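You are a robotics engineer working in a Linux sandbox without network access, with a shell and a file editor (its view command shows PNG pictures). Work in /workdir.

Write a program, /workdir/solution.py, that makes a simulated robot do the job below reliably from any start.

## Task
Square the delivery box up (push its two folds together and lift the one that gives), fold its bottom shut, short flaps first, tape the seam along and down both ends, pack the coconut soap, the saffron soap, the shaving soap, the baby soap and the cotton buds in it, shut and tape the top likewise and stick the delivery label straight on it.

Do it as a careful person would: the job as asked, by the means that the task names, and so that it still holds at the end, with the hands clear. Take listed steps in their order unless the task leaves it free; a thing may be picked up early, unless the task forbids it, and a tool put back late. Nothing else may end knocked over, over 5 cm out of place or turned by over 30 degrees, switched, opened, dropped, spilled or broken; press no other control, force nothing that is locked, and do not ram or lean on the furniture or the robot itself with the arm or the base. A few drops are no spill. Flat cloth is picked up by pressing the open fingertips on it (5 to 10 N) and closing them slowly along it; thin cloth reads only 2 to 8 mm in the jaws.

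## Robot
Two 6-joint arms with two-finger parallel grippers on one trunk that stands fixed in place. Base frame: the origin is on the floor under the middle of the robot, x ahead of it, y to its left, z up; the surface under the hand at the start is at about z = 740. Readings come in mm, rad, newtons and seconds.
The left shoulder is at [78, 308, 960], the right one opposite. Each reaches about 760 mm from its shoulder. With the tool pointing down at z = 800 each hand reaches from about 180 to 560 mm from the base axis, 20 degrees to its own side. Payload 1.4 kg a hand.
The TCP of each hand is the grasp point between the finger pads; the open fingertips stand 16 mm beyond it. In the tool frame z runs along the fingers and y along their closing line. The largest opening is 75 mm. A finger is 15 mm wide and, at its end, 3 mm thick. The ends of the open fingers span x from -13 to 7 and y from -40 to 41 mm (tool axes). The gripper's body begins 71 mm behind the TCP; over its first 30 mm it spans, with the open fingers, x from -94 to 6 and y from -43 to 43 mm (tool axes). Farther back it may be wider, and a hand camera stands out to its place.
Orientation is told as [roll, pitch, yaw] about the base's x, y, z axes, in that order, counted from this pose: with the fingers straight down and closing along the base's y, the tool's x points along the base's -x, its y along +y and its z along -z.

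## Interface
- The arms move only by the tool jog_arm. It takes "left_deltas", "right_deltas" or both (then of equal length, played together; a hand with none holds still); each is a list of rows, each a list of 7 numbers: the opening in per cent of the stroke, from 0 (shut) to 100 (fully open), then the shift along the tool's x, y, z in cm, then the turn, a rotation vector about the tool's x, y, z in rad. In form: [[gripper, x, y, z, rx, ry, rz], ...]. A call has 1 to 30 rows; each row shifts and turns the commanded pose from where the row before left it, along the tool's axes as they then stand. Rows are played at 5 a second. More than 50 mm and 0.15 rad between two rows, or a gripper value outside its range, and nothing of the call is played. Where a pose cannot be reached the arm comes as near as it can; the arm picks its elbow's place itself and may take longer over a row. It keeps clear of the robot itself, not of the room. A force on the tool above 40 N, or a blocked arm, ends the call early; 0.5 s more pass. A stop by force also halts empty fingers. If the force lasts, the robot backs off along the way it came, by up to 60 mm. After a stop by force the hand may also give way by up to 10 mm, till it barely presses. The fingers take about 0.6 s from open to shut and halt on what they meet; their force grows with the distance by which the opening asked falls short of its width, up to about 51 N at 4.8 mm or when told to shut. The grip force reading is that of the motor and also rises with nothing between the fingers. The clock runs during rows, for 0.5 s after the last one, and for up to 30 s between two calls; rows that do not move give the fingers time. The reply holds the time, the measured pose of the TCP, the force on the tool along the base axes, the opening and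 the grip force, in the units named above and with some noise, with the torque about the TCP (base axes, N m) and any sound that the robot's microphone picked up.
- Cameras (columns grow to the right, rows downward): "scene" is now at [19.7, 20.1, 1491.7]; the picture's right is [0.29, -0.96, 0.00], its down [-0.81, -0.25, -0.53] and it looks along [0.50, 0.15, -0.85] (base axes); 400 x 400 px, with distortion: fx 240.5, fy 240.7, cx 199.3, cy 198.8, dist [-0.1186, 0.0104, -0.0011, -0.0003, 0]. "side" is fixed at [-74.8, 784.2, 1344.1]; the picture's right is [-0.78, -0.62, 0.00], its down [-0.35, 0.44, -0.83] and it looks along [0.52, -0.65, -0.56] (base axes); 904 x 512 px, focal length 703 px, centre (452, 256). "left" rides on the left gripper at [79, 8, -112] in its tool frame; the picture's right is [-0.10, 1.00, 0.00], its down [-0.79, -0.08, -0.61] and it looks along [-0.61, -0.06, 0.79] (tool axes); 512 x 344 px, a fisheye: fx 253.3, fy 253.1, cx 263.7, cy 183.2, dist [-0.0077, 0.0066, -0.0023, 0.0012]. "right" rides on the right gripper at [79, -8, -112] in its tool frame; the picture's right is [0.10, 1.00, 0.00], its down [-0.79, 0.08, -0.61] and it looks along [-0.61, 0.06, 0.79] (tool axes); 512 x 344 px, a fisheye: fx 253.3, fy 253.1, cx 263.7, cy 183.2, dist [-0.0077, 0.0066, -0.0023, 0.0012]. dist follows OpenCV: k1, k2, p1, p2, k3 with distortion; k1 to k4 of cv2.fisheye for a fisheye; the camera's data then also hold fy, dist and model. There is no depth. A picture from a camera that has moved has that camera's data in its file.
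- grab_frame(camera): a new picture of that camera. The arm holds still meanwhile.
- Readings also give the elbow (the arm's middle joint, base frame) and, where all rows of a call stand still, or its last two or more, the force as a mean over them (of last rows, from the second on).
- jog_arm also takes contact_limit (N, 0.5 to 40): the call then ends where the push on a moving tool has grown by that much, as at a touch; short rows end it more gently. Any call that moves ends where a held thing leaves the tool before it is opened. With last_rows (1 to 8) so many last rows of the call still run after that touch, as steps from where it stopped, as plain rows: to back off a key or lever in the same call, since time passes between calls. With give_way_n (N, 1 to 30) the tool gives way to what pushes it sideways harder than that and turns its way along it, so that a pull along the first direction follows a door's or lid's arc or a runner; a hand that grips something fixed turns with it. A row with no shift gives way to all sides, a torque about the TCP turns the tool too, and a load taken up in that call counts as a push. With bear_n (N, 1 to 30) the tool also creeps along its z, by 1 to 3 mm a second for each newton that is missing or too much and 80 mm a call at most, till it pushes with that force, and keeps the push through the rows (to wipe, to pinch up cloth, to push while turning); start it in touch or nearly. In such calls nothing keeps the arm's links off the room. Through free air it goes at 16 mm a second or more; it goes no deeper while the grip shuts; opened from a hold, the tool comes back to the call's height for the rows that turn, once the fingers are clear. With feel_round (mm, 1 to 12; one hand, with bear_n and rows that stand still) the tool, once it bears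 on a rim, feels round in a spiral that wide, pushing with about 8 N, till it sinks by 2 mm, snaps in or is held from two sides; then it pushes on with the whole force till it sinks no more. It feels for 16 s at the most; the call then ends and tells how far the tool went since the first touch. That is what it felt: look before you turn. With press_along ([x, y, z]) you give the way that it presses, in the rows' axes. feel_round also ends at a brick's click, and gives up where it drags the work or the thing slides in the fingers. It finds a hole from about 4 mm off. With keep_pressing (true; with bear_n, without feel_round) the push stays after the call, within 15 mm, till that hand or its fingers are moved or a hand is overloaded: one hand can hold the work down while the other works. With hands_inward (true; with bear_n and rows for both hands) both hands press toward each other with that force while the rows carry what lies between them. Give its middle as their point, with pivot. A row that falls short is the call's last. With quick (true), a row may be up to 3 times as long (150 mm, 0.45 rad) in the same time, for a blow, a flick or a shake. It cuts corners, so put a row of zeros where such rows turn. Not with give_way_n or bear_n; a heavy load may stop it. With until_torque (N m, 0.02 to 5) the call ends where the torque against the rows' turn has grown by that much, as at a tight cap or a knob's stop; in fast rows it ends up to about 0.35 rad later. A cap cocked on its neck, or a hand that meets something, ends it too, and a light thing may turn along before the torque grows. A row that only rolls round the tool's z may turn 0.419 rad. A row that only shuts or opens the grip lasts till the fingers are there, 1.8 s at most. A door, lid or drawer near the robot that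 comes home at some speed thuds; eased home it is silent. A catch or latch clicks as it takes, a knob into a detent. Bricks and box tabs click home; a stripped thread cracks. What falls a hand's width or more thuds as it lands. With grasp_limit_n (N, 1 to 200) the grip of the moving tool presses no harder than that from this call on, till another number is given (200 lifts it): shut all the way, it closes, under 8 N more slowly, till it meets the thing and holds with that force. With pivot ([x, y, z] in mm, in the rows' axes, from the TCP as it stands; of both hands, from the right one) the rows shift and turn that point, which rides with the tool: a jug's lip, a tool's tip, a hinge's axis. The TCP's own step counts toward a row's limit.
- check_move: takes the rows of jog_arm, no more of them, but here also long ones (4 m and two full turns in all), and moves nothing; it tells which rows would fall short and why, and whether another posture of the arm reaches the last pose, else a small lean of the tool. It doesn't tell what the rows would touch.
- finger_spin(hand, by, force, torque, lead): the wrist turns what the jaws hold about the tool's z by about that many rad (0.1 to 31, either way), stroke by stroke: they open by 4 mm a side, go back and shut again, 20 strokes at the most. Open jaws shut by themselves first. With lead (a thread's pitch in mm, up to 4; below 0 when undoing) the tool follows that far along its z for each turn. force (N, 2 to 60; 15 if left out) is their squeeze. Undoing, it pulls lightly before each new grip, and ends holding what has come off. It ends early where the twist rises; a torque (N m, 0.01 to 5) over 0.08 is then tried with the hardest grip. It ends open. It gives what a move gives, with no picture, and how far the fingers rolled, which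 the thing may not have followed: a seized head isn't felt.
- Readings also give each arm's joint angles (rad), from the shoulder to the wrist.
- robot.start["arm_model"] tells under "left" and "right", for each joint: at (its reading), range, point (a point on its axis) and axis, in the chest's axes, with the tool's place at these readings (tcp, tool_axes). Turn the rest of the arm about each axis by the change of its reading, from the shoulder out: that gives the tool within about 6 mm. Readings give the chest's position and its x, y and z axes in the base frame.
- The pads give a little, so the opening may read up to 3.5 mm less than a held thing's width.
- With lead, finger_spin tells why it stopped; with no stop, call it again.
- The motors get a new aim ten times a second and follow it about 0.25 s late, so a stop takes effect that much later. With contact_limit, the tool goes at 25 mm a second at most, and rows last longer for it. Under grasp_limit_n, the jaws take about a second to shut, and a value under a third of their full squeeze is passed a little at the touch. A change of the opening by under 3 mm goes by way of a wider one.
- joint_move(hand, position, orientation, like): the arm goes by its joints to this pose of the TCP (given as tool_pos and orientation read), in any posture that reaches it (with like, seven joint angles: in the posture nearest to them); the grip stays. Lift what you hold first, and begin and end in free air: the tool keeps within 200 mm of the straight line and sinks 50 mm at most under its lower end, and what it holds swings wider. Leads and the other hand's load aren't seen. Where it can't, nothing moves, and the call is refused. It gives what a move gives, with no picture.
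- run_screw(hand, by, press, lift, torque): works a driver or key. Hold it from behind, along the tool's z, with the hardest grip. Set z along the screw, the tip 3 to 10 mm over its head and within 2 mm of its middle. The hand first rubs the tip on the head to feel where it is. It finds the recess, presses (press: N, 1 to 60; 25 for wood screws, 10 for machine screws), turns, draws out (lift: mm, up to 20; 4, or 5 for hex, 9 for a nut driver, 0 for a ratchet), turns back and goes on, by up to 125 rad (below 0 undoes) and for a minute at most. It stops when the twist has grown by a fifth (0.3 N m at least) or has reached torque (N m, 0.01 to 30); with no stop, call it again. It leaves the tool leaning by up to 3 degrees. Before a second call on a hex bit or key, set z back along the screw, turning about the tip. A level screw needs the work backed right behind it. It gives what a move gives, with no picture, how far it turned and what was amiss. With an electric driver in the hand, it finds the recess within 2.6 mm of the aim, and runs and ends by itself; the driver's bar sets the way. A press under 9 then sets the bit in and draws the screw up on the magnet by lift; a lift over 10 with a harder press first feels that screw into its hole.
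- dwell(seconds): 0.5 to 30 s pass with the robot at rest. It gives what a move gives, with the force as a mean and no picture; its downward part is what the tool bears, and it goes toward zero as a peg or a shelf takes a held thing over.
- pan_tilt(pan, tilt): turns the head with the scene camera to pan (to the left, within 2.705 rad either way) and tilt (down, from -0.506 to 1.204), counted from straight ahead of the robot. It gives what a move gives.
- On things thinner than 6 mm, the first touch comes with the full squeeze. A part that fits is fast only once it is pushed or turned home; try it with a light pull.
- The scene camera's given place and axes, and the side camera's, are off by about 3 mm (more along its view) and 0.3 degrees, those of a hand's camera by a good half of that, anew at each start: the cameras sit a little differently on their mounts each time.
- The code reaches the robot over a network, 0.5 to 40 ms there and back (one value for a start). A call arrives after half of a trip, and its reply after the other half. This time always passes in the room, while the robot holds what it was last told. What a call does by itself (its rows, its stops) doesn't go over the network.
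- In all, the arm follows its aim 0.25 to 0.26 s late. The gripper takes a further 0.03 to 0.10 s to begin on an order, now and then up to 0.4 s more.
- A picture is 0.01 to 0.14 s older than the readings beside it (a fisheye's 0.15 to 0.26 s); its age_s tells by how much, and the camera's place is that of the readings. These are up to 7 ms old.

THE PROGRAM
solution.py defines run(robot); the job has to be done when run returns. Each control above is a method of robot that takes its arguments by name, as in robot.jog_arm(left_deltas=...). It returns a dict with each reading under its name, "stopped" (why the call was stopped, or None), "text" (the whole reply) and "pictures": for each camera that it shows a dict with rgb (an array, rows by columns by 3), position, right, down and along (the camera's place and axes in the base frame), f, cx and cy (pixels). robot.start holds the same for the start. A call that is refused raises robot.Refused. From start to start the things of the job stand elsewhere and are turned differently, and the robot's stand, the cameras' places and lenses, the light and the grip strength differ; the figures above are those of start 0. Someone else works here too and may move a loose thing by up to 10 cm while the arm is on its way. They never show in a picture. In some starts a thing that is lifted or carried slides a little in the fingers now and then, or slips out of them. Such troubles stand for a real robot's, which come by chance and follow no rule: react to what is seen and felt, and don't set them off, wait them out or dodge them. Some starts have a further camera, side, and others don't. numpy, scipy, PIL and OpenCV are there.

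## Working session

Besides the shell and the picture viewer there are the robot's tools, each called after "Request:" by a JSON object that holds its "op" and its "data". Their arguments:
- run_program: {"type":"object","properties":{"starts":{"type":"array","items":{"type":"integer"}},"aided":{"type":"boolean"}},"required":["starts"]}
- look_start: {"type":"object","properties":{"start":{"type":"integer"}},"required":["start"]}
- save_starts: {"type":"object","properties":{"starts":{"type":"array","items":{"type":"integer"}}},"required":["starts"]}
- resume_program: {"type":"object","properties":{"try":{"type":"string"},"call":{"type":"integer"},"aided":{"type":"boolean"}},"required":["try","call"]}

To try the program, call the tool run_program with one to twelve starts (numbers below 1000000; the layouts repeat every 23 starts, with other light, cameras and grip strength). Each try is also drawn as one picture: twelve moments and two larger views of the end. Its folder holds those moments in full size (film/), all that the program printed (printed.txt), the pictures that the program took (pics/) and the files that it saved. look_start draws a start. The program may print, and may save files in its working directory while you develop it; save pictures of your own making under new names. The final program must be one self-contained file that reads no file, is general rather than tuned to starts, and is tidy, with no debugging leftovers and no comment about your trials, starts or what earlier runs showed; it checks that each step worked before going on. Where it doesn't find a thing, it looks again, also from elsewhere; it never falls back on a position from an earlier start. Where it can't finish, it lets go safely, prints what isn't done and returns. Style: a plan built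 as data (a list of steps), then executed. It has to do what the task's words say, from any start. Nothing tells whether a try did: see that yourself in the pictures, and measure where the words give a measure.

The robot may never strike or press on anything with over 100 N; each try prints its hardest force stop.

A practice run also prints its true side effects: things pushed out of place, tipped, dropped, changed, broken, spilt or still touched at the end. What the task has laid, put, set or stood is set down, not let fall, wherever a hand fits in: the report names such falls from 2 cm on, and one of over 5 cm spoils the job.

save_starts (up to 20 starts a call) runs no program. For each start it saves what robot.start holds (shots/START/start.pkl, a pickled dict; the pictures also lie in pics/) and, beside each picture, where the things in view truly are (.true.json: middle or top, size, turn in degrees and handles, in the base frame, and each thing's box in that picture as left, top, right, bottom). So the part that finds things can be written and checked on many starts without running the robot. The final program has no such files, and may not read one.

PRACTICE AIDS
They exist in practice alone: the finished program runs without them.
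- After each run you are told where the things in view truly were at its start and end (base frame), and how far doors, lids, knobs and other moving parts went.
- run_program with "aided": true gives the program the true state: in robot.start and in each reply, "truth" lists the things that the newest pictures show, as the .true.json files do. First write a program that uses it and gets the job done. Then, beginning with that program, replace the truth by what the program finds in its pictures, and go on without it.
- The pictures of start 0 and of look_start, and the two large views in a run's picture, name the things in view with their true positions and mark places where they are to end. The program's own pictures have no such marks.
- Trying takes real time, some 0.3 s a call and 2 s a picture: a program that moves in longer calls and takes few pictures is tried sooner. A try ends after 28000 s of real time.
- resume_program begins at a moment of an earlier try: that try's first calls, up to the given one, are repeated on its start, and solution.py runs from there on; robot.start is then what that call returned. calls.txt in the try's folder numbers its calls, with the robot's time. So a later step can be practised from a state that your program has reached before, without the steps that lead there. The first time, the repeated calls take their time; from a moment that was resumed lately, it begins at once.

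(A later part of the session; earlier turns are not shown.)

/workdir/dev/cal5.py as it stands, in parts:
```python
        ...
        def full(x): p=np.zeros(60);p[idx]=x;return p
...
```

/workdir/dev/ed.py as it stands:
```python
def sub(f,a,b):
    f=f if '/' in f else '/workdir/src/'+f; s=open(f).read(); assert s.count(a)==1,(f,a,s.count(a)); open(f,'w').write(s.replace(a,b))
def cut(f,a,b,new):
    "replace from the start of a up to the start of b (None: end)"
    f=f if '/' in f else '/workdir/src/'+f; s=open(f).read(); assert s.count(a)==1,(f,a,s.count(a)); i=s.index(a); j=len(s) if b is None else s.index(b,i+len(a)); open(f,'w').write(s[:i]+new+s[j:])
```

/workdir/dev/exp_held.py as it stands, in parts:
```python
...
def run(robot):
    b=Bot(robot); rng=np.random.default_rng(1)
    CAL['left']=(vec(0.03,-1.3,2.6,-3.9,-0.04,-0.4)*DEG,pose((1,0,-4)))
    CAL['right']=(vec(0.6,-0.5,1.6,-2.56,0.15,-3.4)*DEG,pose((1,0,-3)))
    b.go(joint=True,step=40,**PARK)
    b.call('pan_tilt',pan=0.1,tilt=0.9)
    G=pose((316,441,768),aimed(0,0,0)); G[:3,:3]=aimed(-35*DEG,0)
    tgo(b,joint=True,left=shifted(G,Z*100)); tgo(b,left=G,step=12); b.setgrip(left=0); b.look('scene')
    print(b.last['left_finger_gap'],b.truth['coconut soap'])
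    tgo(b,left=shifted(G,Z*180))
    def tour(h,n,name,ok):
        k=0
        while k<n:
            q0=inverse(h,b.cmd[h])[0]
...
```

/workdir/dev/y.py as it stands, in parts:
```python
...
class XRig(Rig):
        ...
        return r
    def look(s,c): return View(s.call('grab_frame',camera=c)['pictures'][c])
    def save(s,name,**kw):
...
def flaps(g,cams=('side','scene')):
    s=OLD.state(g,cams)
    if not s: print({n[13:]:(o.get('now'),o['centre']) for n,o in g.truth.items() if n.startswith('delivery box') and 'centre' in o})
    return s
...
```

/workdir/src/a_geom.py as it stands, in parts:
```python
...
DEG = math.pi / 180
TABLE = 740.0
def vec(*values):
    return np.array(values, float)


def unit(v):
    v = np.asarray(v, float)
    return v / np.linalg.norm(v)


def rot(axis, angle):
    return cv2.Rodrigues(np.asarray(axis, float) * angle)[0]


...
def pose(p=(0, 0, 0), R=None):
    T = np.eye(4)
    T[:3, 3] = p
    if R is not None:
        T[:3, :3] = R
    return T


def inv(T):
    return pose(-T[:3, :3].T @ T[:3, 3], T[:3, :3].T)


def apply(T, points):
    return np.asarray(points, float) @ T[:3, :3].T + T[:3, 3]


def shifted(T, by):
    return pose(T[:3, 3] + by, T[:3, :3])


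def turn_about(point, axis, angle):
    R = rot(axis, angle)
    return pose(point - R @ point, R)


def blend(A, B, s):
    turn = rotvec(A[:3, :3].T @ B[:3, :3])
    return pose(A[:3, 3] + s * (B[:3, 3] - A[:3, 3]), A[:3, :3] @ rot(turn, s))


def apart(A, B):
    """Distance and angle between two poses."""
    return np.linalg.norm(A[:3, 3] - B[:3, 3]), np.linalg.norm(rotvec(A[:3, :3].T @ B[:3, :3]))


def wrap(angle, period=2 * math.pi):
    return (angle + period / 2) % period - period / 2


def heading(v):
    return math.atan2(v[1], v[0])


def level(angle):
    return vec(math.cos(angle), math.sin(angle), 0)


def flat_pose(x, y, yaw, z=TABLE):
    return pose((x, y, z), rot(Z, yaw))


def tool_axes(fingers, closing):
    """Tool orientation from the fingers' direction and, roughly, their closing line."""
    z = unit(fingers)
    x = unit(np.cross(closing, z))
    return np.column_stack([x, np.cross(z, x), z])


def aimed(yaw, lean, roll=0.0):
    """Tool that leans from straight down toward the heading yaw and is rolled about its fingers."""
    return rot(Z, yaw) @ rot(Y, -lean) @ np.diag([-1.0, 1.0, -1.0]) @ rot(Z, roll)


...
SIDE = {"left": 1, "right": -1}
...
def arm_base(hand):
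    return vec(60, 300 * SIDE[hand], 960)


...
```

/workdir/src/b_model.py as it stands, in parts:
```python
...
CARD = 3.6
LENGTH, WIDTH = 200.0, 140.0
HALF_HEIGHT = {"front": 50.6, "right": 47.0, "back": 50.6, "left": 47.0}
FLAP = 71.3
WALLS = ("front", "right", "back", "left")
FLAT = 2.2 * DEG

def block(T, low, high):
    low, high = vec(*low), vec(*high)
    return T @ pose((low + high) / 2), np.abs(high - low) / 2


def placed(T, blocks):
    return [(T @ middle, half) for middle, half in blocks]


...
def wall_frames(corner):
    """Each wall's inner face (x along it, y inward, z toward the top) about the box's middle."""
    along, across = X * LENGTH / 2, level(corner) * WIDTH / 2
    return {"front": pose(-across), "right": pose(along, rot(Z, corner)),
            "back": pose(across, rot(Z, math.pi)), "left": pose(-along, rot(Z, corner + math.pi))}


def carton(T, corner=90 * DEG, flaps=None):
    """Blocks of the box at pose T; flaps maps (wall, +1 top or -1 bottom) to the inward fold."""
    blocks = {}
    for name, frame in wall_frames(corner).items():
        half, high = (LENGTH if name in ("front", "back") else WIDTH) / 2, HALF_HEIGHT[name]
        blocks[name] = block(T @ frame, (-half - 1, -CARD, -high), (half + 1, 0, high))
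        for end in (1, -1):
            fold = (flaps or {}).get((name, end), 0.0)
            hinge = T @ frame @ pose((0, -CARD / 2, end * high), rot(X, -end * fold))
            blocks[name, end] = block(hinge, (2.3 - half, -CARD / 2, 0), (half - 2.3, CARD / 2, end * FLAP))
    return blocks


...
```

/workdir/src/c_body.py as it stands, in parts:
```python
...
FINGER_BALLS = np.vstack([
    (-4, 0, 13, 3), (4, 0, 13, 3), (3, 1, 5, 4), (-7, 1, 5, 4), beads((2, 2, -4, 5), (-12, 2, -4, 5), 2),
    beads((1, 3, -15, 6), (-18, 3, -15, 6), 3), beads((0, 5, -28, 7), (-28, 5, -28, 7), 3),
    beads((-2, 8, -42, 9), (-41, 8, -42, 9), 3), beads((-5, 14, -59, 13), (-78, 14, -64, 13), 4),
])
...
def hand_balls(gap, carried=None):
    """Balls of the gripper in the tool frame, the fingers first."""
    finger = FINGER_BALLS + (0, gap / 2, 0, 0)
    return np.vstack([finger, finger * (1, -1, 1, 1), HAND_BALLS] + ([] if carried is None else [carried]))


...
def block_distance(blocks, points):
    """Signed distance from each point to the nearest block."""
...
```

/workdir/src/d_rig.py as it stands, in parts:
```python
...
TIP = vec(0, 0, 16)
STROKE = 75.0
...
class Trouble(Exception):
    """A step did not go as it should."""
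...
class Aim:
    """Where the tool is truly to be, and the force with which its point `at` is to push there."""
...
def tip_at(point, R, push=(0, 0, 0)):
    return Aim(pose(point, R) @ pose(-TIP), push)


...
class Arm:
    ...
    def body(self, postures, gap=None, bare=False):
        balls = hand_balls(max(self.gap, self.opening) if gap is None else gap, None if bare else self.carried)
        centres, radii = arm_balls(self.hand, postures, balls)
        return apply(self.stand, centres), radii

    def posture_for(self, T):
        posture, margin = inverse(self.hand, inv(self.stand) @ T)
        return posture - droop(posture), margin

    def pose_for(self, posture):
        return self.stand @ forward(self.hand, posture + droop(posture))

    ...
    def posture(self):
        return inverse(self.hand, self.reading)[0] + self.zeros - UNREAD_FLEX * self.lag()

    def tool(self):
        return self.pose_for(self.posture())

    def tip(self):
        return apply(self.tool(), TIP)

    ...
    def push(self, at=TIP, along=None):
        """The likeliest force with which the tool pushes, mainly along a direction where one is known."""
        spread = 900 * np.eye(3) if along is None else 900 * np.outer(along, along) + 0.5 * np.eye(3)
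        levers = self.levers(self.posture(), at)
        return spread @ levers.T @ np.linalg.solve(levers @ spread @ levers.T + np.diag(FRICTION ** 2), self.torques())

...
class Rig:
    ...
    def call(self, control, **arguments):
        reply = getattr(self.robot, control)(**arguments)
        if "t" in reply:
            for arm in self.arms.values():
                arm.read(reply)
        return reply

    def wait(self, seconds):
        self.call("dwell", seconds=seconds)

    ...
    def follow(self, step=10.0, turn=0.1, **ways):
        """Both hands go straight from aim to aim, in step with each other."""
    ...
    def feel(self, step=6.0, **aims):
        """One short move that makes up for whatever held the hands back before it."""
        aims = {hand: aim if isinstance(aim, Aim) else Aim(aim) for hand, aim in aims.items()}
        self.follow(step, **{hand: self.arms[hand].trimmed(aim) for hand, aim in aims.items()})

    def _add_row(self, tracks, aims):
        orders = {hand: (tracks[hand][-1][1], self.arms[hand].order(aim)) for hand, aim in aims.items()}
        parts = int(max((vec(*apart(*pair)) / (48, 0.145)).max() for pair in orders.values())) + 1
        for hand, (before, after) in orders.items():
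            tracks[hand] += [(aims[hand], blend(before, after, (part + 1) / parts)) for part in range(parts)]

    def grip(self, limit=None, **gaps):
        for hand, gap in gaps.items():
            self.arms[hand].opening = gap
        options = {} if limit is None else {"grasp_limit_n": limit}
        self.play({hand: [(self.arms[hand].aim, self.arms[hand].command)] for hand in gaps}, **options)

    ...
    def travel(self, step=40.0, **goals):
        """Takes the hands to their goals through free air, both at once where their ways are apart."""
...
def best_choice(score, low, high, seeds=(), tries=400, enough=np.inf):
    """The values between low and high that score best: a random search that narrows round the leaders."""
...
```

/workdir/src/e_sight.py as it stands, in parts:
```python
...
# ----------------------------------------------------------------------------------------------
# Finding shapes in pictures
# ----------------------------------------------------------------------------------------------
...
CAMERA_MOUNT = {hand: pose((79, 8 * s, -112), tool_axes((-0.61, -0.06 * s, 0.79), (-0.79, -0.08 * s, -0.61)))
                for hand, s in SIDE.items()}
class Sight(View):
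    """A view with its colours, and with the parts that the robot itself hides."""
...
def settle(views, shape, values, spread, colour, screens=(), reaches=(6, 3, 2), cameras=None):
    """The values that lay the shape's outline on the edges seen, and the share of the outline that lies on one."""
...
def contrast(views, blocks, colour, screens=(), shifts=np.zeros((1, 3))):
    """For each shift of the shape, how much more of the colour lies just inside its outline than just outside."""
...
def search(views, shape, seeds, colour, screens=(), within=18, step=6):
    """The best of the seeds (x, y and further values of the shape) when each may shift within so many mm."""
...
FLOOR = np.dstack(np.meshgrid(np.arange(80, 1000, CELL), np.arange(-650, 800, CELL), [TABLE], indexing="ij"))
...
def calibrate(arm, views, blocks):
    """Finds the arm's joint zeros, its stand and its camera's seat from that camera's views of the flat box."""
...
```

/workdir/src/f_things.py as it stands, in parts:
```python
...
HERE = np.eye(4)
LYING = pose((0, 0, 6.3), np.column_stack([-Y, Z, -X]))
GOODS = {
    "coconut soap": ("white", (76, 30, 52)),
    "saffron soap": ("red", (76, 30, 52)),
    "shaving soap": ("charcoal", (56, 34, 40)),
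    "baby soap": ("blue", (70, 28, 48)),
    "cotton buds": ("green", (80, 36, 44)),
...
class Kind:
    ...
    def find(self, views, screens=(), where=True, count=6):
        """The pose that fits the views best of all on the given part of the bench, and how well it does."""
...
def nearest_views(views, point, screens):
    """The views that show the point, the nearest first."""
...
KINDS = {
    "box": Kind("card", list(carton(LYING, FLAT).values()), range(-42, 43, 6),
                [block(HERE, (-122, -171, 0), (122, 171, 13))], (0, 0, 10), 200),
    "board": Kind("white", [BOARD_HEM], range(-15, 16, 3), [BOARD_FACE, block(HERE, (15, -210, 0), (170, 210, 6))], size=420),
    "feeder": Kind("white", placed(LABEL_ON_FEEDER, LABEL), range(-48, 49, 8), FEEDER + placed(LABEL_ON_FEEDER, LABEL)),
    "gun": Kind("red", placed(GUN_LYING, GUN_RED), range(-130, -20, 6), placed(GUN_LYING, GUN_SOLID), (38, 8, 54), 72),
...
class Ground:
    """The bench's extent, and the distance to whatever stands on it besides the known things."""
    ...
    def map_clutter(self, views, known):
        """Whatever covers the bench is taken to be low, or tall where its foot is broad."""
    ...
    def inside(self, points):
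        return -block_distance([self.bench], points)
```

```bash
cd /workdir
cat > src/g_job.py <<'E'
from f_things import *

# ----------------------------------------------------------------------------------------------
# Keeping track of the scene
# ----------------------------------------------------------------------------------------------

PARKED = {hand: pose((230, 520 * s, 1030), aimed(0.9 * s, 0.5)) for hand, s in SIDE.items()}
HEAD_TURNS = ((0.25, 1.05), (0.0, 0.95), (0.55, 0.95), (-0.35, 0.95))
CORNERS = np.array([(a, b, c) for a in (-1, 1) for b in (-1, 1) for c in (-1, 1)], float)
SURE = 0.55


def corners(blocks):
    return np.vstack([apply(T, CORNERS * half) for T, half in blocks])


class Box:
    """The delivery box: its middle's pose, the angle in its folds, and how far each flap is folded."""

    def __init__(self, T, corner, flaps=None):
        self.corner, self.flaps = corner, dict(flaps or {})
        self.parts = carton(T, corner, self.flaps)
        lift = Z * (TABLE - corners(self.parts.values())[:, 2].min())
        self.pose = shifted(T, lift)
        self.parts = {name: (shifted(middle, lift), half) for name, (middle, half) in self.parts.items()}
        self.blocks = list(self.parts.values())
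        self.upper_end = round(T[2, 2])

    def changed(self, motion=HERE, corner=None, flaps=()):
        return Box(motion @ self.pose, self.corner if corner is None else corner, {**self.flaps, **dict(flaps)})

    def frame(self, toward=0.0):
        """A level frame at the middle, its x along the seam (of a lying box, along its axis) and near that heading."""
        yaw = heading(self.pose[:3, 0 if self.upper_end else 2])
        return pose(self.pose[:3, 3], rot(Z, toward + wrap(yaw - toward, math.pi)))

    def flap_at(self, hinge):
        frames = wall_frames(self.corner)
        return max(WALLS, key=lambda wall: (self.pose @ frames[wall])[:3, 1] @ hinge[:3, 0]), self.upper_end


def viewpoint(hand, target, azimuth, elevation, distance, roll):
    """The tool pose whose camera shows the target above the fingers."""
    away = level(azimuth * DEG) * math.cos(elevation * DEG) + Z * math.sin(elevation * DEG)
    camera = pose(target + away * distance, tool_axes(-away, -Z) @ rot(Z, roll * DEG) @ rot(X, -16 * DEG))
    return camera @ inv(CAMERA_MOUNT[hand])


class Job(Rig):
    """The robot with what it knows of the scene."""

    def __init__(self, robot):
        super().__init__(robot)
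        self.kinds, self.places, self.bench_colours = dict(KINDS), {}, {}
        self.box = self.ground = None
        self.stations, self.packed, self.held, self.homes = {}, {}, {}, {}

    def look(self, *cameras):
        if set(cameras) & set(SIDE):
            self.wait(0.8)
        views = []
        for camera in cameras:
            picture = self.call("grab_frame", camera=camera)["pictures"][camera]
            views.append(Sight(picture, self, camera, self.bench_colours.get(camera)))
            self.bench_colours.setdefault(camera, views[-1].bench)
        return views

    def put(self, name, T):
        self.places[name], self.things[name] = T, placed(T, self.kinds[name].solid)

    def put_box(self, box):
        self.box, self.things["box"] = box, box.blocks

    def beside(self, hand):
        other = self.other(hand)
        return other.body(other.posture())

    def view_of(self, hand, target, azimuths, elevations, distances):
        """A comfortable pose from which the hand's camera has a free view of the target."""
        blocks, beside = self.blocks(), self.beside(hand)

        def score(values, floor):
            T = viewpoint(hand, target, *values)
            return min(30, self.ease(hand, [T], blocks, STROKE, beside, floor)) - abs(values[3]) / 30

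        low, high = np.transpose([azimuths, elevations, distances, (-110, 110)])
        ease, values = best_choice(score, low, high, [(low + high) / 2], tries=250, enough=28)
        if ease < 5:
            raise Trouble(f"the {hand} camera has no place to look from")
        return viewpoint(hand, target, *values)

    def watch_box(self, *hands):
        """Draws the hands back to either side of the box, and returns the head's and their views of it."""
        target = self.box.pose[:3, 3] + Z * 10
        self.travel(**{hand: self.view_of(hand, target, sorted(SIDE[hand] * vec(65, 135)), (32, 56), (370, 450))
                       for hand in hands or SIDE})
        return self.look("scene", *(hands or SIDE))

    def see_box(self, views=None, loose=(), rigid=False):
        """Brings the box's pose, its corner and the loose flaps up to date; returns how far it was off."""
        views, box, screens = views or self.watch_box(), self.box, self.blocks(["box"])

        def shaped(values):
            motion = pose((*values[:2], 0)) @ turn_about(box.pose[:3, 3], Z, values[2])
            return box.changed(motion, max(FLAT, values[3]), zip(loose, values[4:]))

        def shape(values):
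            return shaped(values).blocks

        def fitted(values):
            for index in range(4, len(values)):
                trials = [np.r_[values[:index], fold * DEG, values[index + 1:]] for fold in range(-8, 90, 12)]
                values = max([values] + trials, key=lambda trial: contrast(views, shape(trial), "card", screens)[0]
                             - 0.012 * abs(trial[index] - expected[index]))
            values, share = settle(views, shape, values, spread, "card", screens, (9, 5, 3, 2))
            return (share + contrast(views, shape(values), "card", screens)[0]) / 2, values

        expected = np.r_[0, 0, 0, box.corner, [box.flaps.get(flap, 0) for flap in loose]]
        spread = np.r_[15, 15, 0.2, 1e-4 if rigid else 0.2, np.full(len(loose), 0.03)]
        score, values = fitted(expected)
        for within, yaws, skews in ((36, 12, 12), (132, 48, 36)):
            if score < 0.7:
                seeds = [np.r_[0, 0, yaw * DEG, box.corner + skew * DEG, expected[4:]] for yaw in range(-yaws, yaws + 1, 12)
                         for skew in ([0] if rigid else range(-skews, 13, 12))]
                found = fitted(search(views, shape, seeds, "card", screens, within, 12)[1])
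                score, values = max((score, values), found, key=lambda result: result[0])
        self.note("box", score, values)
        if score < SURE:
            raise Trouble("the box does not look as it should")
        self.put_box(shaped(values))
        return np.linalg.norm(values[:3] * (1, 1, 100))

    def note(self, *words):
        pass

    def free_bench(self, name):
        """Where on the bench a thing may be: beside the other known things, and not far from the box."""
        others = self.blocks([name, "table"])
        return ((self.ground.inside(FLOOR) > 0) & (block_distance(others, FLOOR + 25 * Z) > 0)
                & (np.abs(FLOOR[..., 1] - self.box.pose[1, 3]) < 560))

    def locate(self, name, views, kinds=None):
        """Finds a thing in the views; where they leave doubt, looks again from elsewhere."""
        screens, where = self.blocks([name]), self.free_bench(name)
        middle = self.box.pose[:3, 3] * (1, 1, 0) + Z * (TABLE + 25)
        spots = [middle + (x, y, 0) for y in (250, -230, 0) for x in (120, -80)]
        for attempt in range(2 * len(spots) + 1):
            results = [(*kind.find(views, screens, where), kind) for kind in kinds or [self.kinds[name]]]
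            T, score, kind = max(results, key=lambda result: result[1])
            self.note(name, score, T)
            if score > SURE + 0.05 and len(nearest_views(views, apply(T, kind.patch), screens)) > 1:
                self.kinds[name] = kind
                return self.put(name, T)
            target = apply(T, kind.patch) if attempt % 2 == 0 and score > 0.3 else spots[attempt // 2 % len(spots)]
            hand = "left" if target[1] > 0 else "right"
            bearing = heading(arm_base(hand) - target) / DEG
            try:
                self.travel(**{hand: self.view_of(hand, target, (bearing - 100, bearing + 100), (50, 88), (260, 400))})
                views = views + self.look(hand)
            except Trouble:
                continue
        raise Trouble(f"the {name} is nowhere to be seen")


def varied_views(job, hand, target, count):
    """Poses that show the target, as unlike in posture as can be."""
    arm, blocks, beside, pool = job.arms[hand], job.blocks(), job.beside(hand), []
    for _ in range(8000):
        T = viewpoint(hand, target, *job.random.uniform((0, 40, 290, -180), (360, 88, 420, 180)))
        if len(pool) < 25 * count and job.ease(hand, [T], blocks, STROKE, beside, 15) > 15 and T[2, 3] > TABLE + 130:
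            pool.append(arm.posture_for(T)[0])
    if len(pool) < count:
        raise Trouble(f"the {hand} camera has no place to look from")
    pool = np.array(pool)
    chosen = [pool[np.abs(pool - pool.mean(0)).sum(1).argmin()]]
    while len(chosen) < count:
        chosen.append(pool[cdist(pool, chosen).min(1).argmax()])
    return [arm.pose_for(posture) for posture in sorted(chosen, key=lambda posture: posture[5])]


def find_flat_box(job):
    for pan, tilt in HEAD_TURNS:
        job.call("pan_tilt", pan=pan, tilt=tilt)
        views = job.look("scene")
        T, score = KINDS["box"].find(views, count=3)
        if score > SURE:
            job.put_box(Box(T @ LYING, FLAT))
            return views
    raise Trouble("the flat box is nowhere to be seen")


def map_bench(job, views):
    job.ground = Ground(views)
    job.things["room"] = job.ground.beyond
    if "board" not in job.things:
        T, score = KINDS["board"].find(views[:1], job.box.blocks, job.free_bench("board"), 2)
        if score > SURE:
            job.put("board", T)
    job.ground.map_clutter(views, job.blocks(["table", "trunk", "room"]))
    job.clutter = job.ground.clutter


def survey(job):
    """Finds the box, learns each arm's errors from views of it, and finds the other things."""
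    job.travel(**PARKED)
    views = find_flat_box(job)
    map_bench(job, views)
    for hand, arm in job.arms.items():
        own = []
        for T in varied_views(job, hand, job.box.pose[:3, 3], 8):
            job.travel(**{hand: T})
            own += job.look(hand)
        job.travel(**{hand: PARKED[hand]})
        if job.see_box(job.look("scene"), rigid=True) > 4:
            raise Trouble("the box moved while it was looked at")
        share = calibrate(arm, own, job.box.blocks)
        arm.aim = Aim(arm.tool())
        job.note(hand, share, arm.zeros / DEG)
        if share < SURE:
            raise Trouble(f"the {hand} camera's views do not agree")
        views += own
    for name in ("feeder", "gun", *GOODS):
        job.locate(name, views)
    job.homes = dict(job.places)
    map_bench(job, views)
E
cat > src/h_box.py <<'E'
from g_job import *

# ----------------------------------------------------------------------------------------------
# Squaring, moving and turning the box
# ----------------------------------------------------------------------------------------------

SQUARE = 90 * DEG
# The angle in the folds, the front wall's slope (both in degrees), the squeeze, and the height above the bench.
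OPENING = ((10, 0, 21, 0), (20, 0, 19, 0), (30, 2, 14, 0), (45, 7, 9, 0), (60, 15, 7, 0), (75, 25, 5, 0),
           (90, 35, 4, 0), (105, 45, 4, 0), (120, 56, 4, 0), (135, 67, 4, 0), (138, 69, 6, 0))
LAYING_DOWN = ((130, 60, 3, 11), (122, 45, 2, 11), (115, 30, 1.5, 9), (108, 16, 1, 5), (100, 5, 1, 3), (95, 0, 0.5, 3),
               (90, 0, 0, 3))


def both(ways):
    """Turns a list of aims by hand into a list of aims for each hand."""
    return {hand: [way[hand] for way in ways] for hand in ways[0]}


def at_folds(F, pitch, corner, slope, squeeze=0.0, lift=0.0, out=0.0):
    """Aims that put the shut fingertips at the two folds of the box, which lies round the x axis of F."""
    left = LENGTH * vec(0, math.cos(slope * DEG), math.sin(slope * DEG))
    right = WIDTH * vec(0, -math.cos((corner - slope) * DEG), math.sin((corner - slope) * DEG))
    foot = vec(0, -(left + right)[1] / 2, TABLE - F[2, 3] + 2.5 + lift + 7 * math.sin(pitch))
    aims = {}
    for (hand, s), fold in zip(SIDE.items(), (left, right)):
        tilt = np.interp(fold[2] + corner / 3, (30, 150), (15, 45)) * DEG
        R = rot(X, -s * tilt) @ aimed(0, max(pitch, np.interp(fold[2], (100, 200), (0, 0.2))))
        aims[hand] = tip_at(apply(F, foot + fold + s * out * Y), F[:3, :3] @ R, F[:3, :3] @ unit(right - left) * s * squeeze)
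    return aims


def squaring_pitch(job, F):
    """The least forward lean of the hands with which they reach the folds all the way."""
    for pitch in np.arange(0, 31, 5) * DEG:
        ways = [at_folds(F, pitch, *stage) for stage in (OPENING[0], OPENING[-1], LAYING_DOWN[-1])]
        if all(job.arms[hand].posture_for(aim.pose)[1] > 0.15 for way in ways for hand, aim in way.items()):
            break
    return pitch


def on_flat_box(F, height=0.0, press=0.0):
    return {hand: tip_at(apply(F, (0, 95 * s, TABLE - F[2, 3] + 12 + height)), F[:3, :3] @ aimed(0, 15 * DEG), -press * Z)
            for hand, s in SIDE.items()}


def slide_flat_box(job, goal):
    """Presses on the flat box with both hands and slides it to the goal."""
    for _ in range(4):
        start = job.box.frame()
        goal = pose((*goal[:2, 3], start[2, 3]), goal[:3, :3])
        if max(vec(*apart(start, goal)) / (8, 3 * DEG)) < 1:
            return
        job.open_to(left=40, right=40)
        job.travel(**on_flat_box(start, 25))
        job.follow(6, **both([on_flat_box(start), on_flat_box(start, 0, 6)]))
        job.follow(8, 0.04, **both([on_flat_box(blend(start, goal, s), 0, 6) for s in (0.25, 0.5, 0.75, 1)]))
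        job.feel(**on_flat_box(goal, 0, 6))
        job.follow(**both([on_flat_box(goal), on_flat_box(goal, 30)]))
        job.see_box(rigid=True)
    raise Trouble("the flat box does not slide")


def square_up(job):
    """Pushes the two folds together, bends them well past square so that they stay, and lays the tube down."""
    F = job.box.frame()
    pitch, corner = squaring_pitch(job, F), job.box.corner / DEG

    def aims(*stage, out=0.0):
        found = at_folds(F, pitch, *stage, out=out)
        return {hand: Aim(shifted(aim.pose, Z * errors[hand]), aim.push) for hand, aim in found.items()}

    def opened():
        span = np.linalg.norm(job.arms["left"].tip() - job.arms["right"].tip()) + 6
        return math.acos(np.clip((span ** 2 - LENGTH ** 2 - WIDTH ** 2) / (2 * LENGTH * WIDTH), -1, 1)) / DEG

    errors = dict.fromkeys(SIDE, 0.0)
    job.open_to(left=0, right=0)
    job.travel(**aims(corner, 0, 0, 25, out=11))
    if corner < 10:
        touching = {hand: Aim(shifted(aim.pose, Z * (TABLE + 7 * math.sin(pitch) - apply(aim.pose, TIP)[2])), -5 * Z)
                    for hand, aim in aims(corner, 0, out=11).items()}
        job.follow(5, **touching)
        errors = {hand: np.clip((job.arms[hand].tip() - apply(aim.pose, TIP))[2], -5, 5) for hand, aim in touching.items()}
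        job.note("bench", errors)
    job.arrive(**aims(corner, 0, out=11))
    job.follow(4, **both([aims(corner, 0), aims(corner, 0, 9 if corner < 30 else 3)]))
    stages = [stage for stage in OPENING if stage[0] > corner]
    for angle, slope, squeeze, lift in stages:
        for more in (0, 3, 6, 9, 12):
            job.follow(8, 0.04, **aims(angle, slope, min(25, squeeze + more), lift))
            job.note("opened", angle, opened(), job.arms["left"].push(), job.arms["right"].push())
            if opened() > angle - 15:
                break
        if not angle - 15 < opened() < angle + 35:
            raise Trouble("the folds did not give")
    job.wait(22)
    job.follow(8, 0.04, **both([aims(*stage) for stage in LAYING_DOWN] + [aims(90, 0, 0, 12, out=25)]))
    job.put_box(Box(F @ LYING, SQUARE))


def tip_forward(job, goal):
    """Holds the box between both hands and rolls it a quarter turn away from the robot, onto the goal."""
    box, blocks = job.box, job.blocks(["box"])
    F = box.frame()
    spots = apply(inv(F), corners(box.blocks))
    start, half = F @ pose((spots.min(0) + spots.max(0)) / 2), np.ptp(spots, axis=0) / 2
    wall = min((LENGTH / 2, WIDTH / 2), key=lambda inner: abs(inner - half[1])) + CARD
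    end = flat_pose(*goal[:2, 3], wrap(heading(goal[:3, 0]), SQUARE)) @ pose(R=rot(Y, SQUARE))

    def midway(share, lift=0.0):
        T = blend(start, end, share)
        return shifted(T, Z * (TABLE + lift - corners([(T, half)])[:, 2].min()))

    def holding(values, T, out=0.0, squeeze=0.0):
        aims = {}
        for (hand, s), (pitch, tilt, roll) in zip(SIDE.items(), (values[2:5], values[5:])):
            R = rot(Y, -pitch * DEG) @ rot(X, -s * tilt * DEG) @ aimed(0, 0, math.copysign(SQUARE, roll))
            spot = vec(values[0], s * (wall + out + 7 * math.cos(tilt * DEG)), values[1])
            aims[hand] = tip_at(apply(T, spot), T[:3, :3] @ R, -s * squeeze * T[:3, 1])
        return aims

    def score(values, floor):
        worst = 25
        for T in stages:
            for hand, aim in holding(values, T).items():
                if worst > floor:
                    worst = min(worst, job.ease(hand, [aim], blocks, STROKE, None, floor, [(T, half)]))
        return worst - np.hypot(*values[:2]) / 10

    stages = [midway(share) for share in (0, 1, 0.5)]
    ease, values = best_choice(score, (-25, -25) + (-20, 35, -1) * 2, (25, 25) + (110, 70, 1) * 2,
                               [(0, 0, 55, 55, a, 55, 55, b) for a in (-1, 1) for b in (-1, 1)], 700, 20)
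    job.note("tip", ease, values)
    if ease < 0:
        raise Trouble("the hands have no room to turn the box")
    job.open_to(left=STROKE, right=STROKE)
    job.travel(**holding(values, midway(0, 5), 20))
    job.follow(6, **both([holding(values, midway(0)), holding(values, midway(0), 0, 6)]))
    job.follow(12, **both([holding(values, midway(share, 12), 0, 6) for share in np.linspace(0, 1, 13)]))
    job.follow(6, **both([holding(values, midway(1), 0, 6), holding(values, midway(1)), holding(values, midway(1, 5), 20)]))
    job.put_box(box.changed(midway(1) @ inv(start)))


def hinge(F, side):
    """The crease of an upper flap, its x inward; the short flaps are the even sides."""
    inner, wall = (WIDTH, "front") if side % 2 else (LENGTH, "right")
    return F @ pose(R=rot(Z, side * SQUARE)) @ pose((-(inner + CARD) / 2, 0, HALF_HEIGHT[wall]))


def pinching(along, lean, roll, fold=0.0):
    """The tool's pose on a flap's rim, counted from the flap's hinge."""
    return pose(R=rot(Y, fold)) @ pose((0, along, 58), rot(X, lean * DEG) @ aimed(0, 0, math.copysign(SQUARE, roll)))


def best_pinch(job, hand, side, frames, beside=None):
    """The easiest pinch on the flap at that side for taking the box through the frames."""
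    blocks, fold = job.blocks(["box"]), job.box.flaps.get(job.box.flap_at(hinge(frames[0], side)), 0)

    def score(values, floor):
        poses = [hinge(F, side) @ pinching(*values, fold) for F in frames]
        poses += [poses[0] @ pose((0, 0, -40)), poses[-1] @ pose((0, 0, -40))]
        return min(30, job.ease(hand, poses, blocks, 40, beside, floor)) - abs(values[0]) / 10 - 10 * abs(fold)

    ease, values = best_choice(score, (-25, -60, -1), (25, 60, 1), [(0, 0, -1), (0, 0, 1)], 70, 28)
    return ease, hinge(HERE, side) @ pinching(*values, fold)


def pinch(job, **poses):
    """Shuts the fingers on the flaps at these poses."""
    job.open_to(**dict.fromkeys(poses, 40))
    job.travel(**{hand: T @ pose((0, 0, -42)) for hand, T in poses.items()})
    job.arrive(**poses)
    job.grip(**dict.fromkeys(poses, 0))
    if not all(1.0 < job.arms[hand].gap < 6 for hand in poses):
        raise Trouble("the fingers missed the flap")


def unpinch(job, *hands):
    job.grip(**dict.fromkeys(hands, 30))
    job.follow(**{hand: job.arms[hand].aim.pose @ pose((0, 0, -42)) for hand in hands})


def swing_box(job, goal, front_toward=None):
    """Takes the standing box by a long flap and brings its seam onto the goal's x axis."""
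    box, start, options = job.box, job.box.frame(), []
    for half_turns in (0, 1):
        end = flat_pose(*goal[:2, 3], heading(goal[:3, 0]) + half_turns * math.pi, start[2, 3])
        front = -(end @ inv(start) @ box.pose)[:3, 1]
        if apart(start, end)[1] < 135 * DEG and (front_toward is None or front @ front_toward > 0):
            frames = [start, blend(start, end, 0.5), end]
            options += [(*best_pinch(job, hand, side, frames, job.beside(hand)), hand, end) for hand in SIDE for side in (1, 3)]
    ease, grasp, hand, end = max(options, key=lambda option: option[0])
    job.note("swing", [round(option[0]) for option in options], hand)
    if ease < 0:
        raise Trouble("no hand reaches a flap to turn the box by")
    pinch(job, **{hand: start @ grasp})
    lift = 3 if job.packed else 14
    job.follow(12, 0.07, **{hand: [shifted(blend(start, end, s), Z * lift) @ grasp for s in np.linspace(0, 1, 10)]})
    job.arrive(**{hand: end @ grasp})
    job.put_box(box.changed(end @ inv(start)))
    unpinch(job, hand)


def true_up(job):
    """Takes the standing tube by two facing flaps and shifts them till its corners are square."""
    box = job.box
    true = box.changed(corner=SQUARE + (SQUARE - box.corner) / 4)
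    F = box.frame()
    sides = sorted(range(4), key=lambda side: -hinge(F, side)[1, 3])[::3]
    starts, ends = {}, {}
    for hand, side in zip(SIDE, sides):
        wall = box.flap_at(hinge(F, side))[0]
        ends[hand] = F @ best_pinch(job, hand, side, [F])[1]
        starts[hand] = box.parts[wall][0] @ inv(box.changed(corner=SQUARE).parts[wall][0]) @ ends[hand]
        ends[hand] = true.parts[wall][0] @ inv(box.parts[wall][0]) @ starts[hand]
    pinch(job, **starts)
    job.follow(4, 0.03, **ends)
    job.arrive(**ends)
    job.wait(2)
    job.put_box(box.changed(corner=SQUARE))
    unpinch(job, *SIDE)


def bring_box(job, goal, front_toward=None):
    """Sees to it that the standing box is square and on the goal."""
    for _ in range(6):
        F = job.box.frame(heading(goal[:3, 0]))
        if np.linalg.norm((F - goal)[:2, 3]) > 15 or apart(F, goal)[1] > 6 * DEG:
            swing_box(job, goal, front_toward)
        elif abs(job.box.corner - SQUARE) > 4 * DEG and max(job.box.flaps.values(), default=0) < 20 * DEG:
            true_up(job)
        else:
            return F
        see_flaps(job)
    raise Trouble("the box does not stand as it should")


# ----------------------------------------------------------------------------------------------
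# Folding the flaps
# ----------------------------------------------------------------------------------------------

SHORT, LONG = (0, 2), (1, 3)
SHUT_FINGERS = hand_balls(0)[:2 * len(FINGER_BALLS)]


def see_flaps(job):
    """Looks at the box; returns the upper flaps' folds in degrees, the short flaps' and the long flaps'."""
    end = job.box.upper_end
    job.see_box(loose=[(wall, end) for wall in WALLS if job.box.flaps.get((wall, end), 0) < SQUARE])
    return [vec(*(job.box.flaps[wall, end] for wall in pair)) / DEG for pair in (WALLS[1::2], WALLS[::2])]


def facing_hinges(F, sides):
    return dict(zip(SIDE, sorted((hinge(F, side) for side in sides), key=lambda H: -H[1, 3])))


def flap_normal(H, fold):
    return H[:3, :3] @ rot(Y, fold * DEG) @ X


def on_flap(H, fold, force=0.0):
    """The aim that lays the open fingertips on the outside of a flap at that fold."""
    R = H[:3, :3] @ aimed(0, np.interp(fold, (0, 90, 141), (60, 45, 36)) * DEG)
    normal, along = flap_normal(H, fold), flap_normal(H, fold - 90)
    balls = (SHUT_FINGERS[:, :3] - TIP) @ R.T
    depth = (balls @ normal + SHUT_FINGERS[:, 3])[balls @ along + 52 < FLAP + 3].max()
    return tip_at(H[:3, 3] + along * 52 - normal * (depth + CARD / 2), R, normal * force)


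def fold_pair(job, F, sides, deepest, hardest, seconds, rest):
    """Folds two facing flaps at once, so that the pushes cancel, and holds them till their creases set."""
    hinges = facing_hinges(F, sides)
    job.open_to(left=50, right=50)
    job.travel(**{hand: on_flap(H, -22) for hand, H in hinges.items()})
    lying = {hand: job.box.flaps.get(job.box.flap_at(H), 0) / DEG for hand, H in hinges.items()}
    forces = dict.fromkeys(SIDE, 0.0)
    for fold in np.linspace(0, deepest, round(deepest / 13) + 1):
        job.follow(6, **{hand: on_flap(H, fold, forces[hand]) for hand, H in hinges.items()})
        for hand, H in hinges.items():
            forces[hand] = np.clip(job.arms[hand].push() @ flap_normal(H, fold), 3 * (fold > lying[hand] - 6), hardest)
        job.note("fold", fold, forces)
    short = max((apply(job.arms[hand].aim.pose, TIP) - job.arms[hand].tip()) @ flap_normal(H, deepest)
                for hand, H in hinges.items())
    job.note("short by", short)
    job.wait(seconds)
    job.follow(8, **{hand: [on_flap(H, fold) for fold in np.linspace(deepest - 25, 25, 4)] for hand, H in hinges.items()})
    job.put_box(job.box.changed(flaps={job.box.flap_at(H): rest * DEG for H in hinges.values()}))


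def trap_short_flaps(job, F):
    """Presses both short flaps down with one hand while the other folds a long flap over them."""
    blocks, options = job.blocks(["box"]), []

    def folding(H, end, values, fold):
        return H @ pinching(88 * end, -end * values[0], values[1], fold * DEG)

    def pressing(H, values, height, force=0.0):
        spot = (WIDTH + CARD - values[3], 0, height + 7 * math.sin(values[2] * DEG) - 2)
        return tip_at(apply(H, spot), H[:3, :3] @ aimed(math.pi, values[2] * DEG), -force * Z)

    def score(values, floor):
        worst = job.ease(helper.hand, [pressing(H, values, 0), pressing(H, values, 30)], blocks, STROKE, floor=floor)
        if worst <= floor:
            return worst
        facing = [block(H, (WIDTH + 1, -100, -100), (WIDTH + 6, 100, FLAP)), block(H, (0, -103, -100), (WIDTH, 103, -2))]
        worst = min(worst, 15 + job.ease(helper.hand, [pressing(H, values, 0)], facing[:1], STROKE))
        beside = helper.body(helper.posture_for(pressing(H, values, 0).pose)[0], STROKE)
        poses = [folding(H, end, values, fold) for fold in (0, 35, 70)]
        return min(worst, job.ease(hand, poses, blocks, 30, beside, floor, facing))

    for hand in SIDE:
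        for H in (hinge(F, side) for side in LONG):
            helper, end = job.other(hand), np.sign(H[:3, 1] @ (arm_base(hand) - F[:3, 3]))
            options.append((*best_choice(score, (30, -1, 10, 35), (90, 1, 35, 62), tries=150), hand, helper.hand, H, end))
    ease, values, hand, helper, H, end = max(options, key=lambda option: option[0])
    job.note("trap", [round(option[0]) for option in options], values)
    if ease < 0:
        raise Trouble("the hands have no room to hold the short flaps down")
    job.open_to(**{helper: STROKE})
    job.travel(**{helper: pressing(H, values, 35)})
    job.follow(6, **{helper: pressing(H, values, -4, 8)})
    pinch(job, **{hand: folding(H, end, values, job.box.flaps.get(job.box.flap_at(H), 0) / DEG)})
    for fold in range(10, 71, 10):
        job.feel(**{hand: folding(H, end, values, fold)})
    job.wait(12)
    job.follow(**{hand: [folding(H, end, values, fold) for fold in (60, 50, 40)]})
    trapped = {job.box.flap_at(hinge(F, side)): 85 * DEG for side in SHORT}
    job.put_box(job.box.changed(flaps={job.box.flap_at(H): 38 * DEG, **trapped}))
    job.grip(**{hand: 20})
    job.follow(**{hand: job.arms[hand].aim.pose @ pose((0, 0, -45)), helper: pressing(H, values, 35)})
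E
PYTHONPATH=dev python3 - <<'E'
from ed import *
sub('d_rig.py','''    def _add_row(self''','''    def arrive(self, step=8.0, within=1.2, **aims):
        """Goes straight to the aims, and makes up for the joints' friction till the fingertips are there."""
        self.follow(step, **aims)
        for _ in range(2):
            if any(np.linalg.norm(self.arms[hand].tip() - apply(self.arms[hand].aim.pose, TIP)) > within for hand in aims):
                self.feel(**aims)

    def _add_row(self''')
sub('d_rig.py','''    def grip(self, limit=None, **gaps):
        for hand, gap in gaps.items():
            self.arms[hand].opening = gap
''','''    def open_to(self, **gaps):
        """Sets the openings that the fingers take on during the next move."""
        for hand, gap in gaps.items():
            self.arms[hand].opening = gap

    def grip(self, limit=None, **gaps):
        self.open_to(**gaps)
''')
sub('b_model.py','flaps maps (wall, +1 top or -1 bottom) to','flaps maps (wall, end) to')
sub('b_model.py','z toward the top) about','z toward the bottom) about')
sub('b_model.py','for end in (1, -1):','for end in (BOTTOM, TOP):')
sub('b_model.py','FLAT = 2.2 * DEG','BOTTOM, TOP = 1, -1\nFLAT = 2.2 * DEG')
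E
cat runs/031_start4/printed.txt | cut -c1-150 | sed -n 1,22p
```

```text
few [387.76  84.51 861.  ] -88.0 {('left', 1): -0.0}
open [24, 57, 71, 78, 56, 75, 75, 73]
     15 [-2.  3. -2.] [ 0.6 -4.4 -1.7] f=4.7 [-3.  0.  2.] [-0.1  4.  -1.8] f=4.3
     30 [-1.  4. -1.] [ 0.8 -5.4 -3.6] f=6.5 [-3. -1.  3.] [ 0.   4.2 -3.4] f=5.3
     45 [-1.  2. -1.] [ 0.6 -4.8 -5.2] f=7.0 [-3.  0.  4.] [ 0.2  4.2 -4.8] f=6.4
     60 [-2.  2. -1.] [ 0.4 -3.8 -6.6] f=7.0 [-3.  3.  1.] [ 0.   2.5 -5.4] f=6.0
     75 [-1.  2. -1.] [ 0.4 -2.2 -7.2] f=7.0 [-3.  2.  0.] [ 0.1  1.1 -5.6] f=5.7
     90 [-1.  6. -2.] [ 0.2 -1.3 -7.5] f=7.0 [-1. -1. -3.] [-0.2 -0.4 -4.9] f=4.9
81 box [387.  85. 861.] x [ 0.05 -1.    0.  ] z [-0.  0.  1.] c 89.0 bb=0 fb=0 lb=94 rb=95 rt=1
     105 [-0.  5.  3.] [ 0.6 -1.  -6.6] f=6.1 [ 2. -2.  1.] [-0.  -0.5 -4.7] f=4.7
     120 [-1. 13. -4.] [-0.1  0.9 -5.8] f=5.5 [ 0. -3. -1.] [-0.3 -1.7 -4.1] f=4.4
     135 [-1. 11. -1.] [ 0.1  1.5 -5.4] f=4.9 [-0. -4.  0.] [-0.  -2.2 -3.7] f=4.2
86 box [387.  85. 861.] x [ 0.05 -1.    0.  ] z [-0.  0.  1.] c 89.0 bb=0 fb=0 lb=144 rb=138 lt=0 rt=1
     145 [-1.  7.  4.] [ 0.5  1.1 -5.5] f=4.1 [ 0. -2.  4.] [ 0.1 -2.  -4. ] f=4.0
     155 [-1. 11.  4.] [ 0.6  0.5 -5.8] f=2.9 [ 1. -8.  3.] [ 0.2 -1.3 -4.1] f=3.0
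90 box [387.  85. 861.] x [ 0.05 -1.    0.  ] z [0. 0. 1.] c 89.0 bb=0 fb=0 lb=145 rb=142 lt=0 rt=1
94 box [387.  84. 861.] x [ 0.05 -1.   -0.  ] z [-0. -0.  1.] c 89.0 bb=0 fb=0 lb=87 rb=86 lt=0
few [386.7   85.76 861.  ] -87.0 {}
pinch 76 left 0 [ -9.93 -50.58]
few [351.63  91.99 861.  ] -94.0 {}
CK short 031_start4 107
open [33, 46, 33, 33, -198, -139, -103, -103]
```

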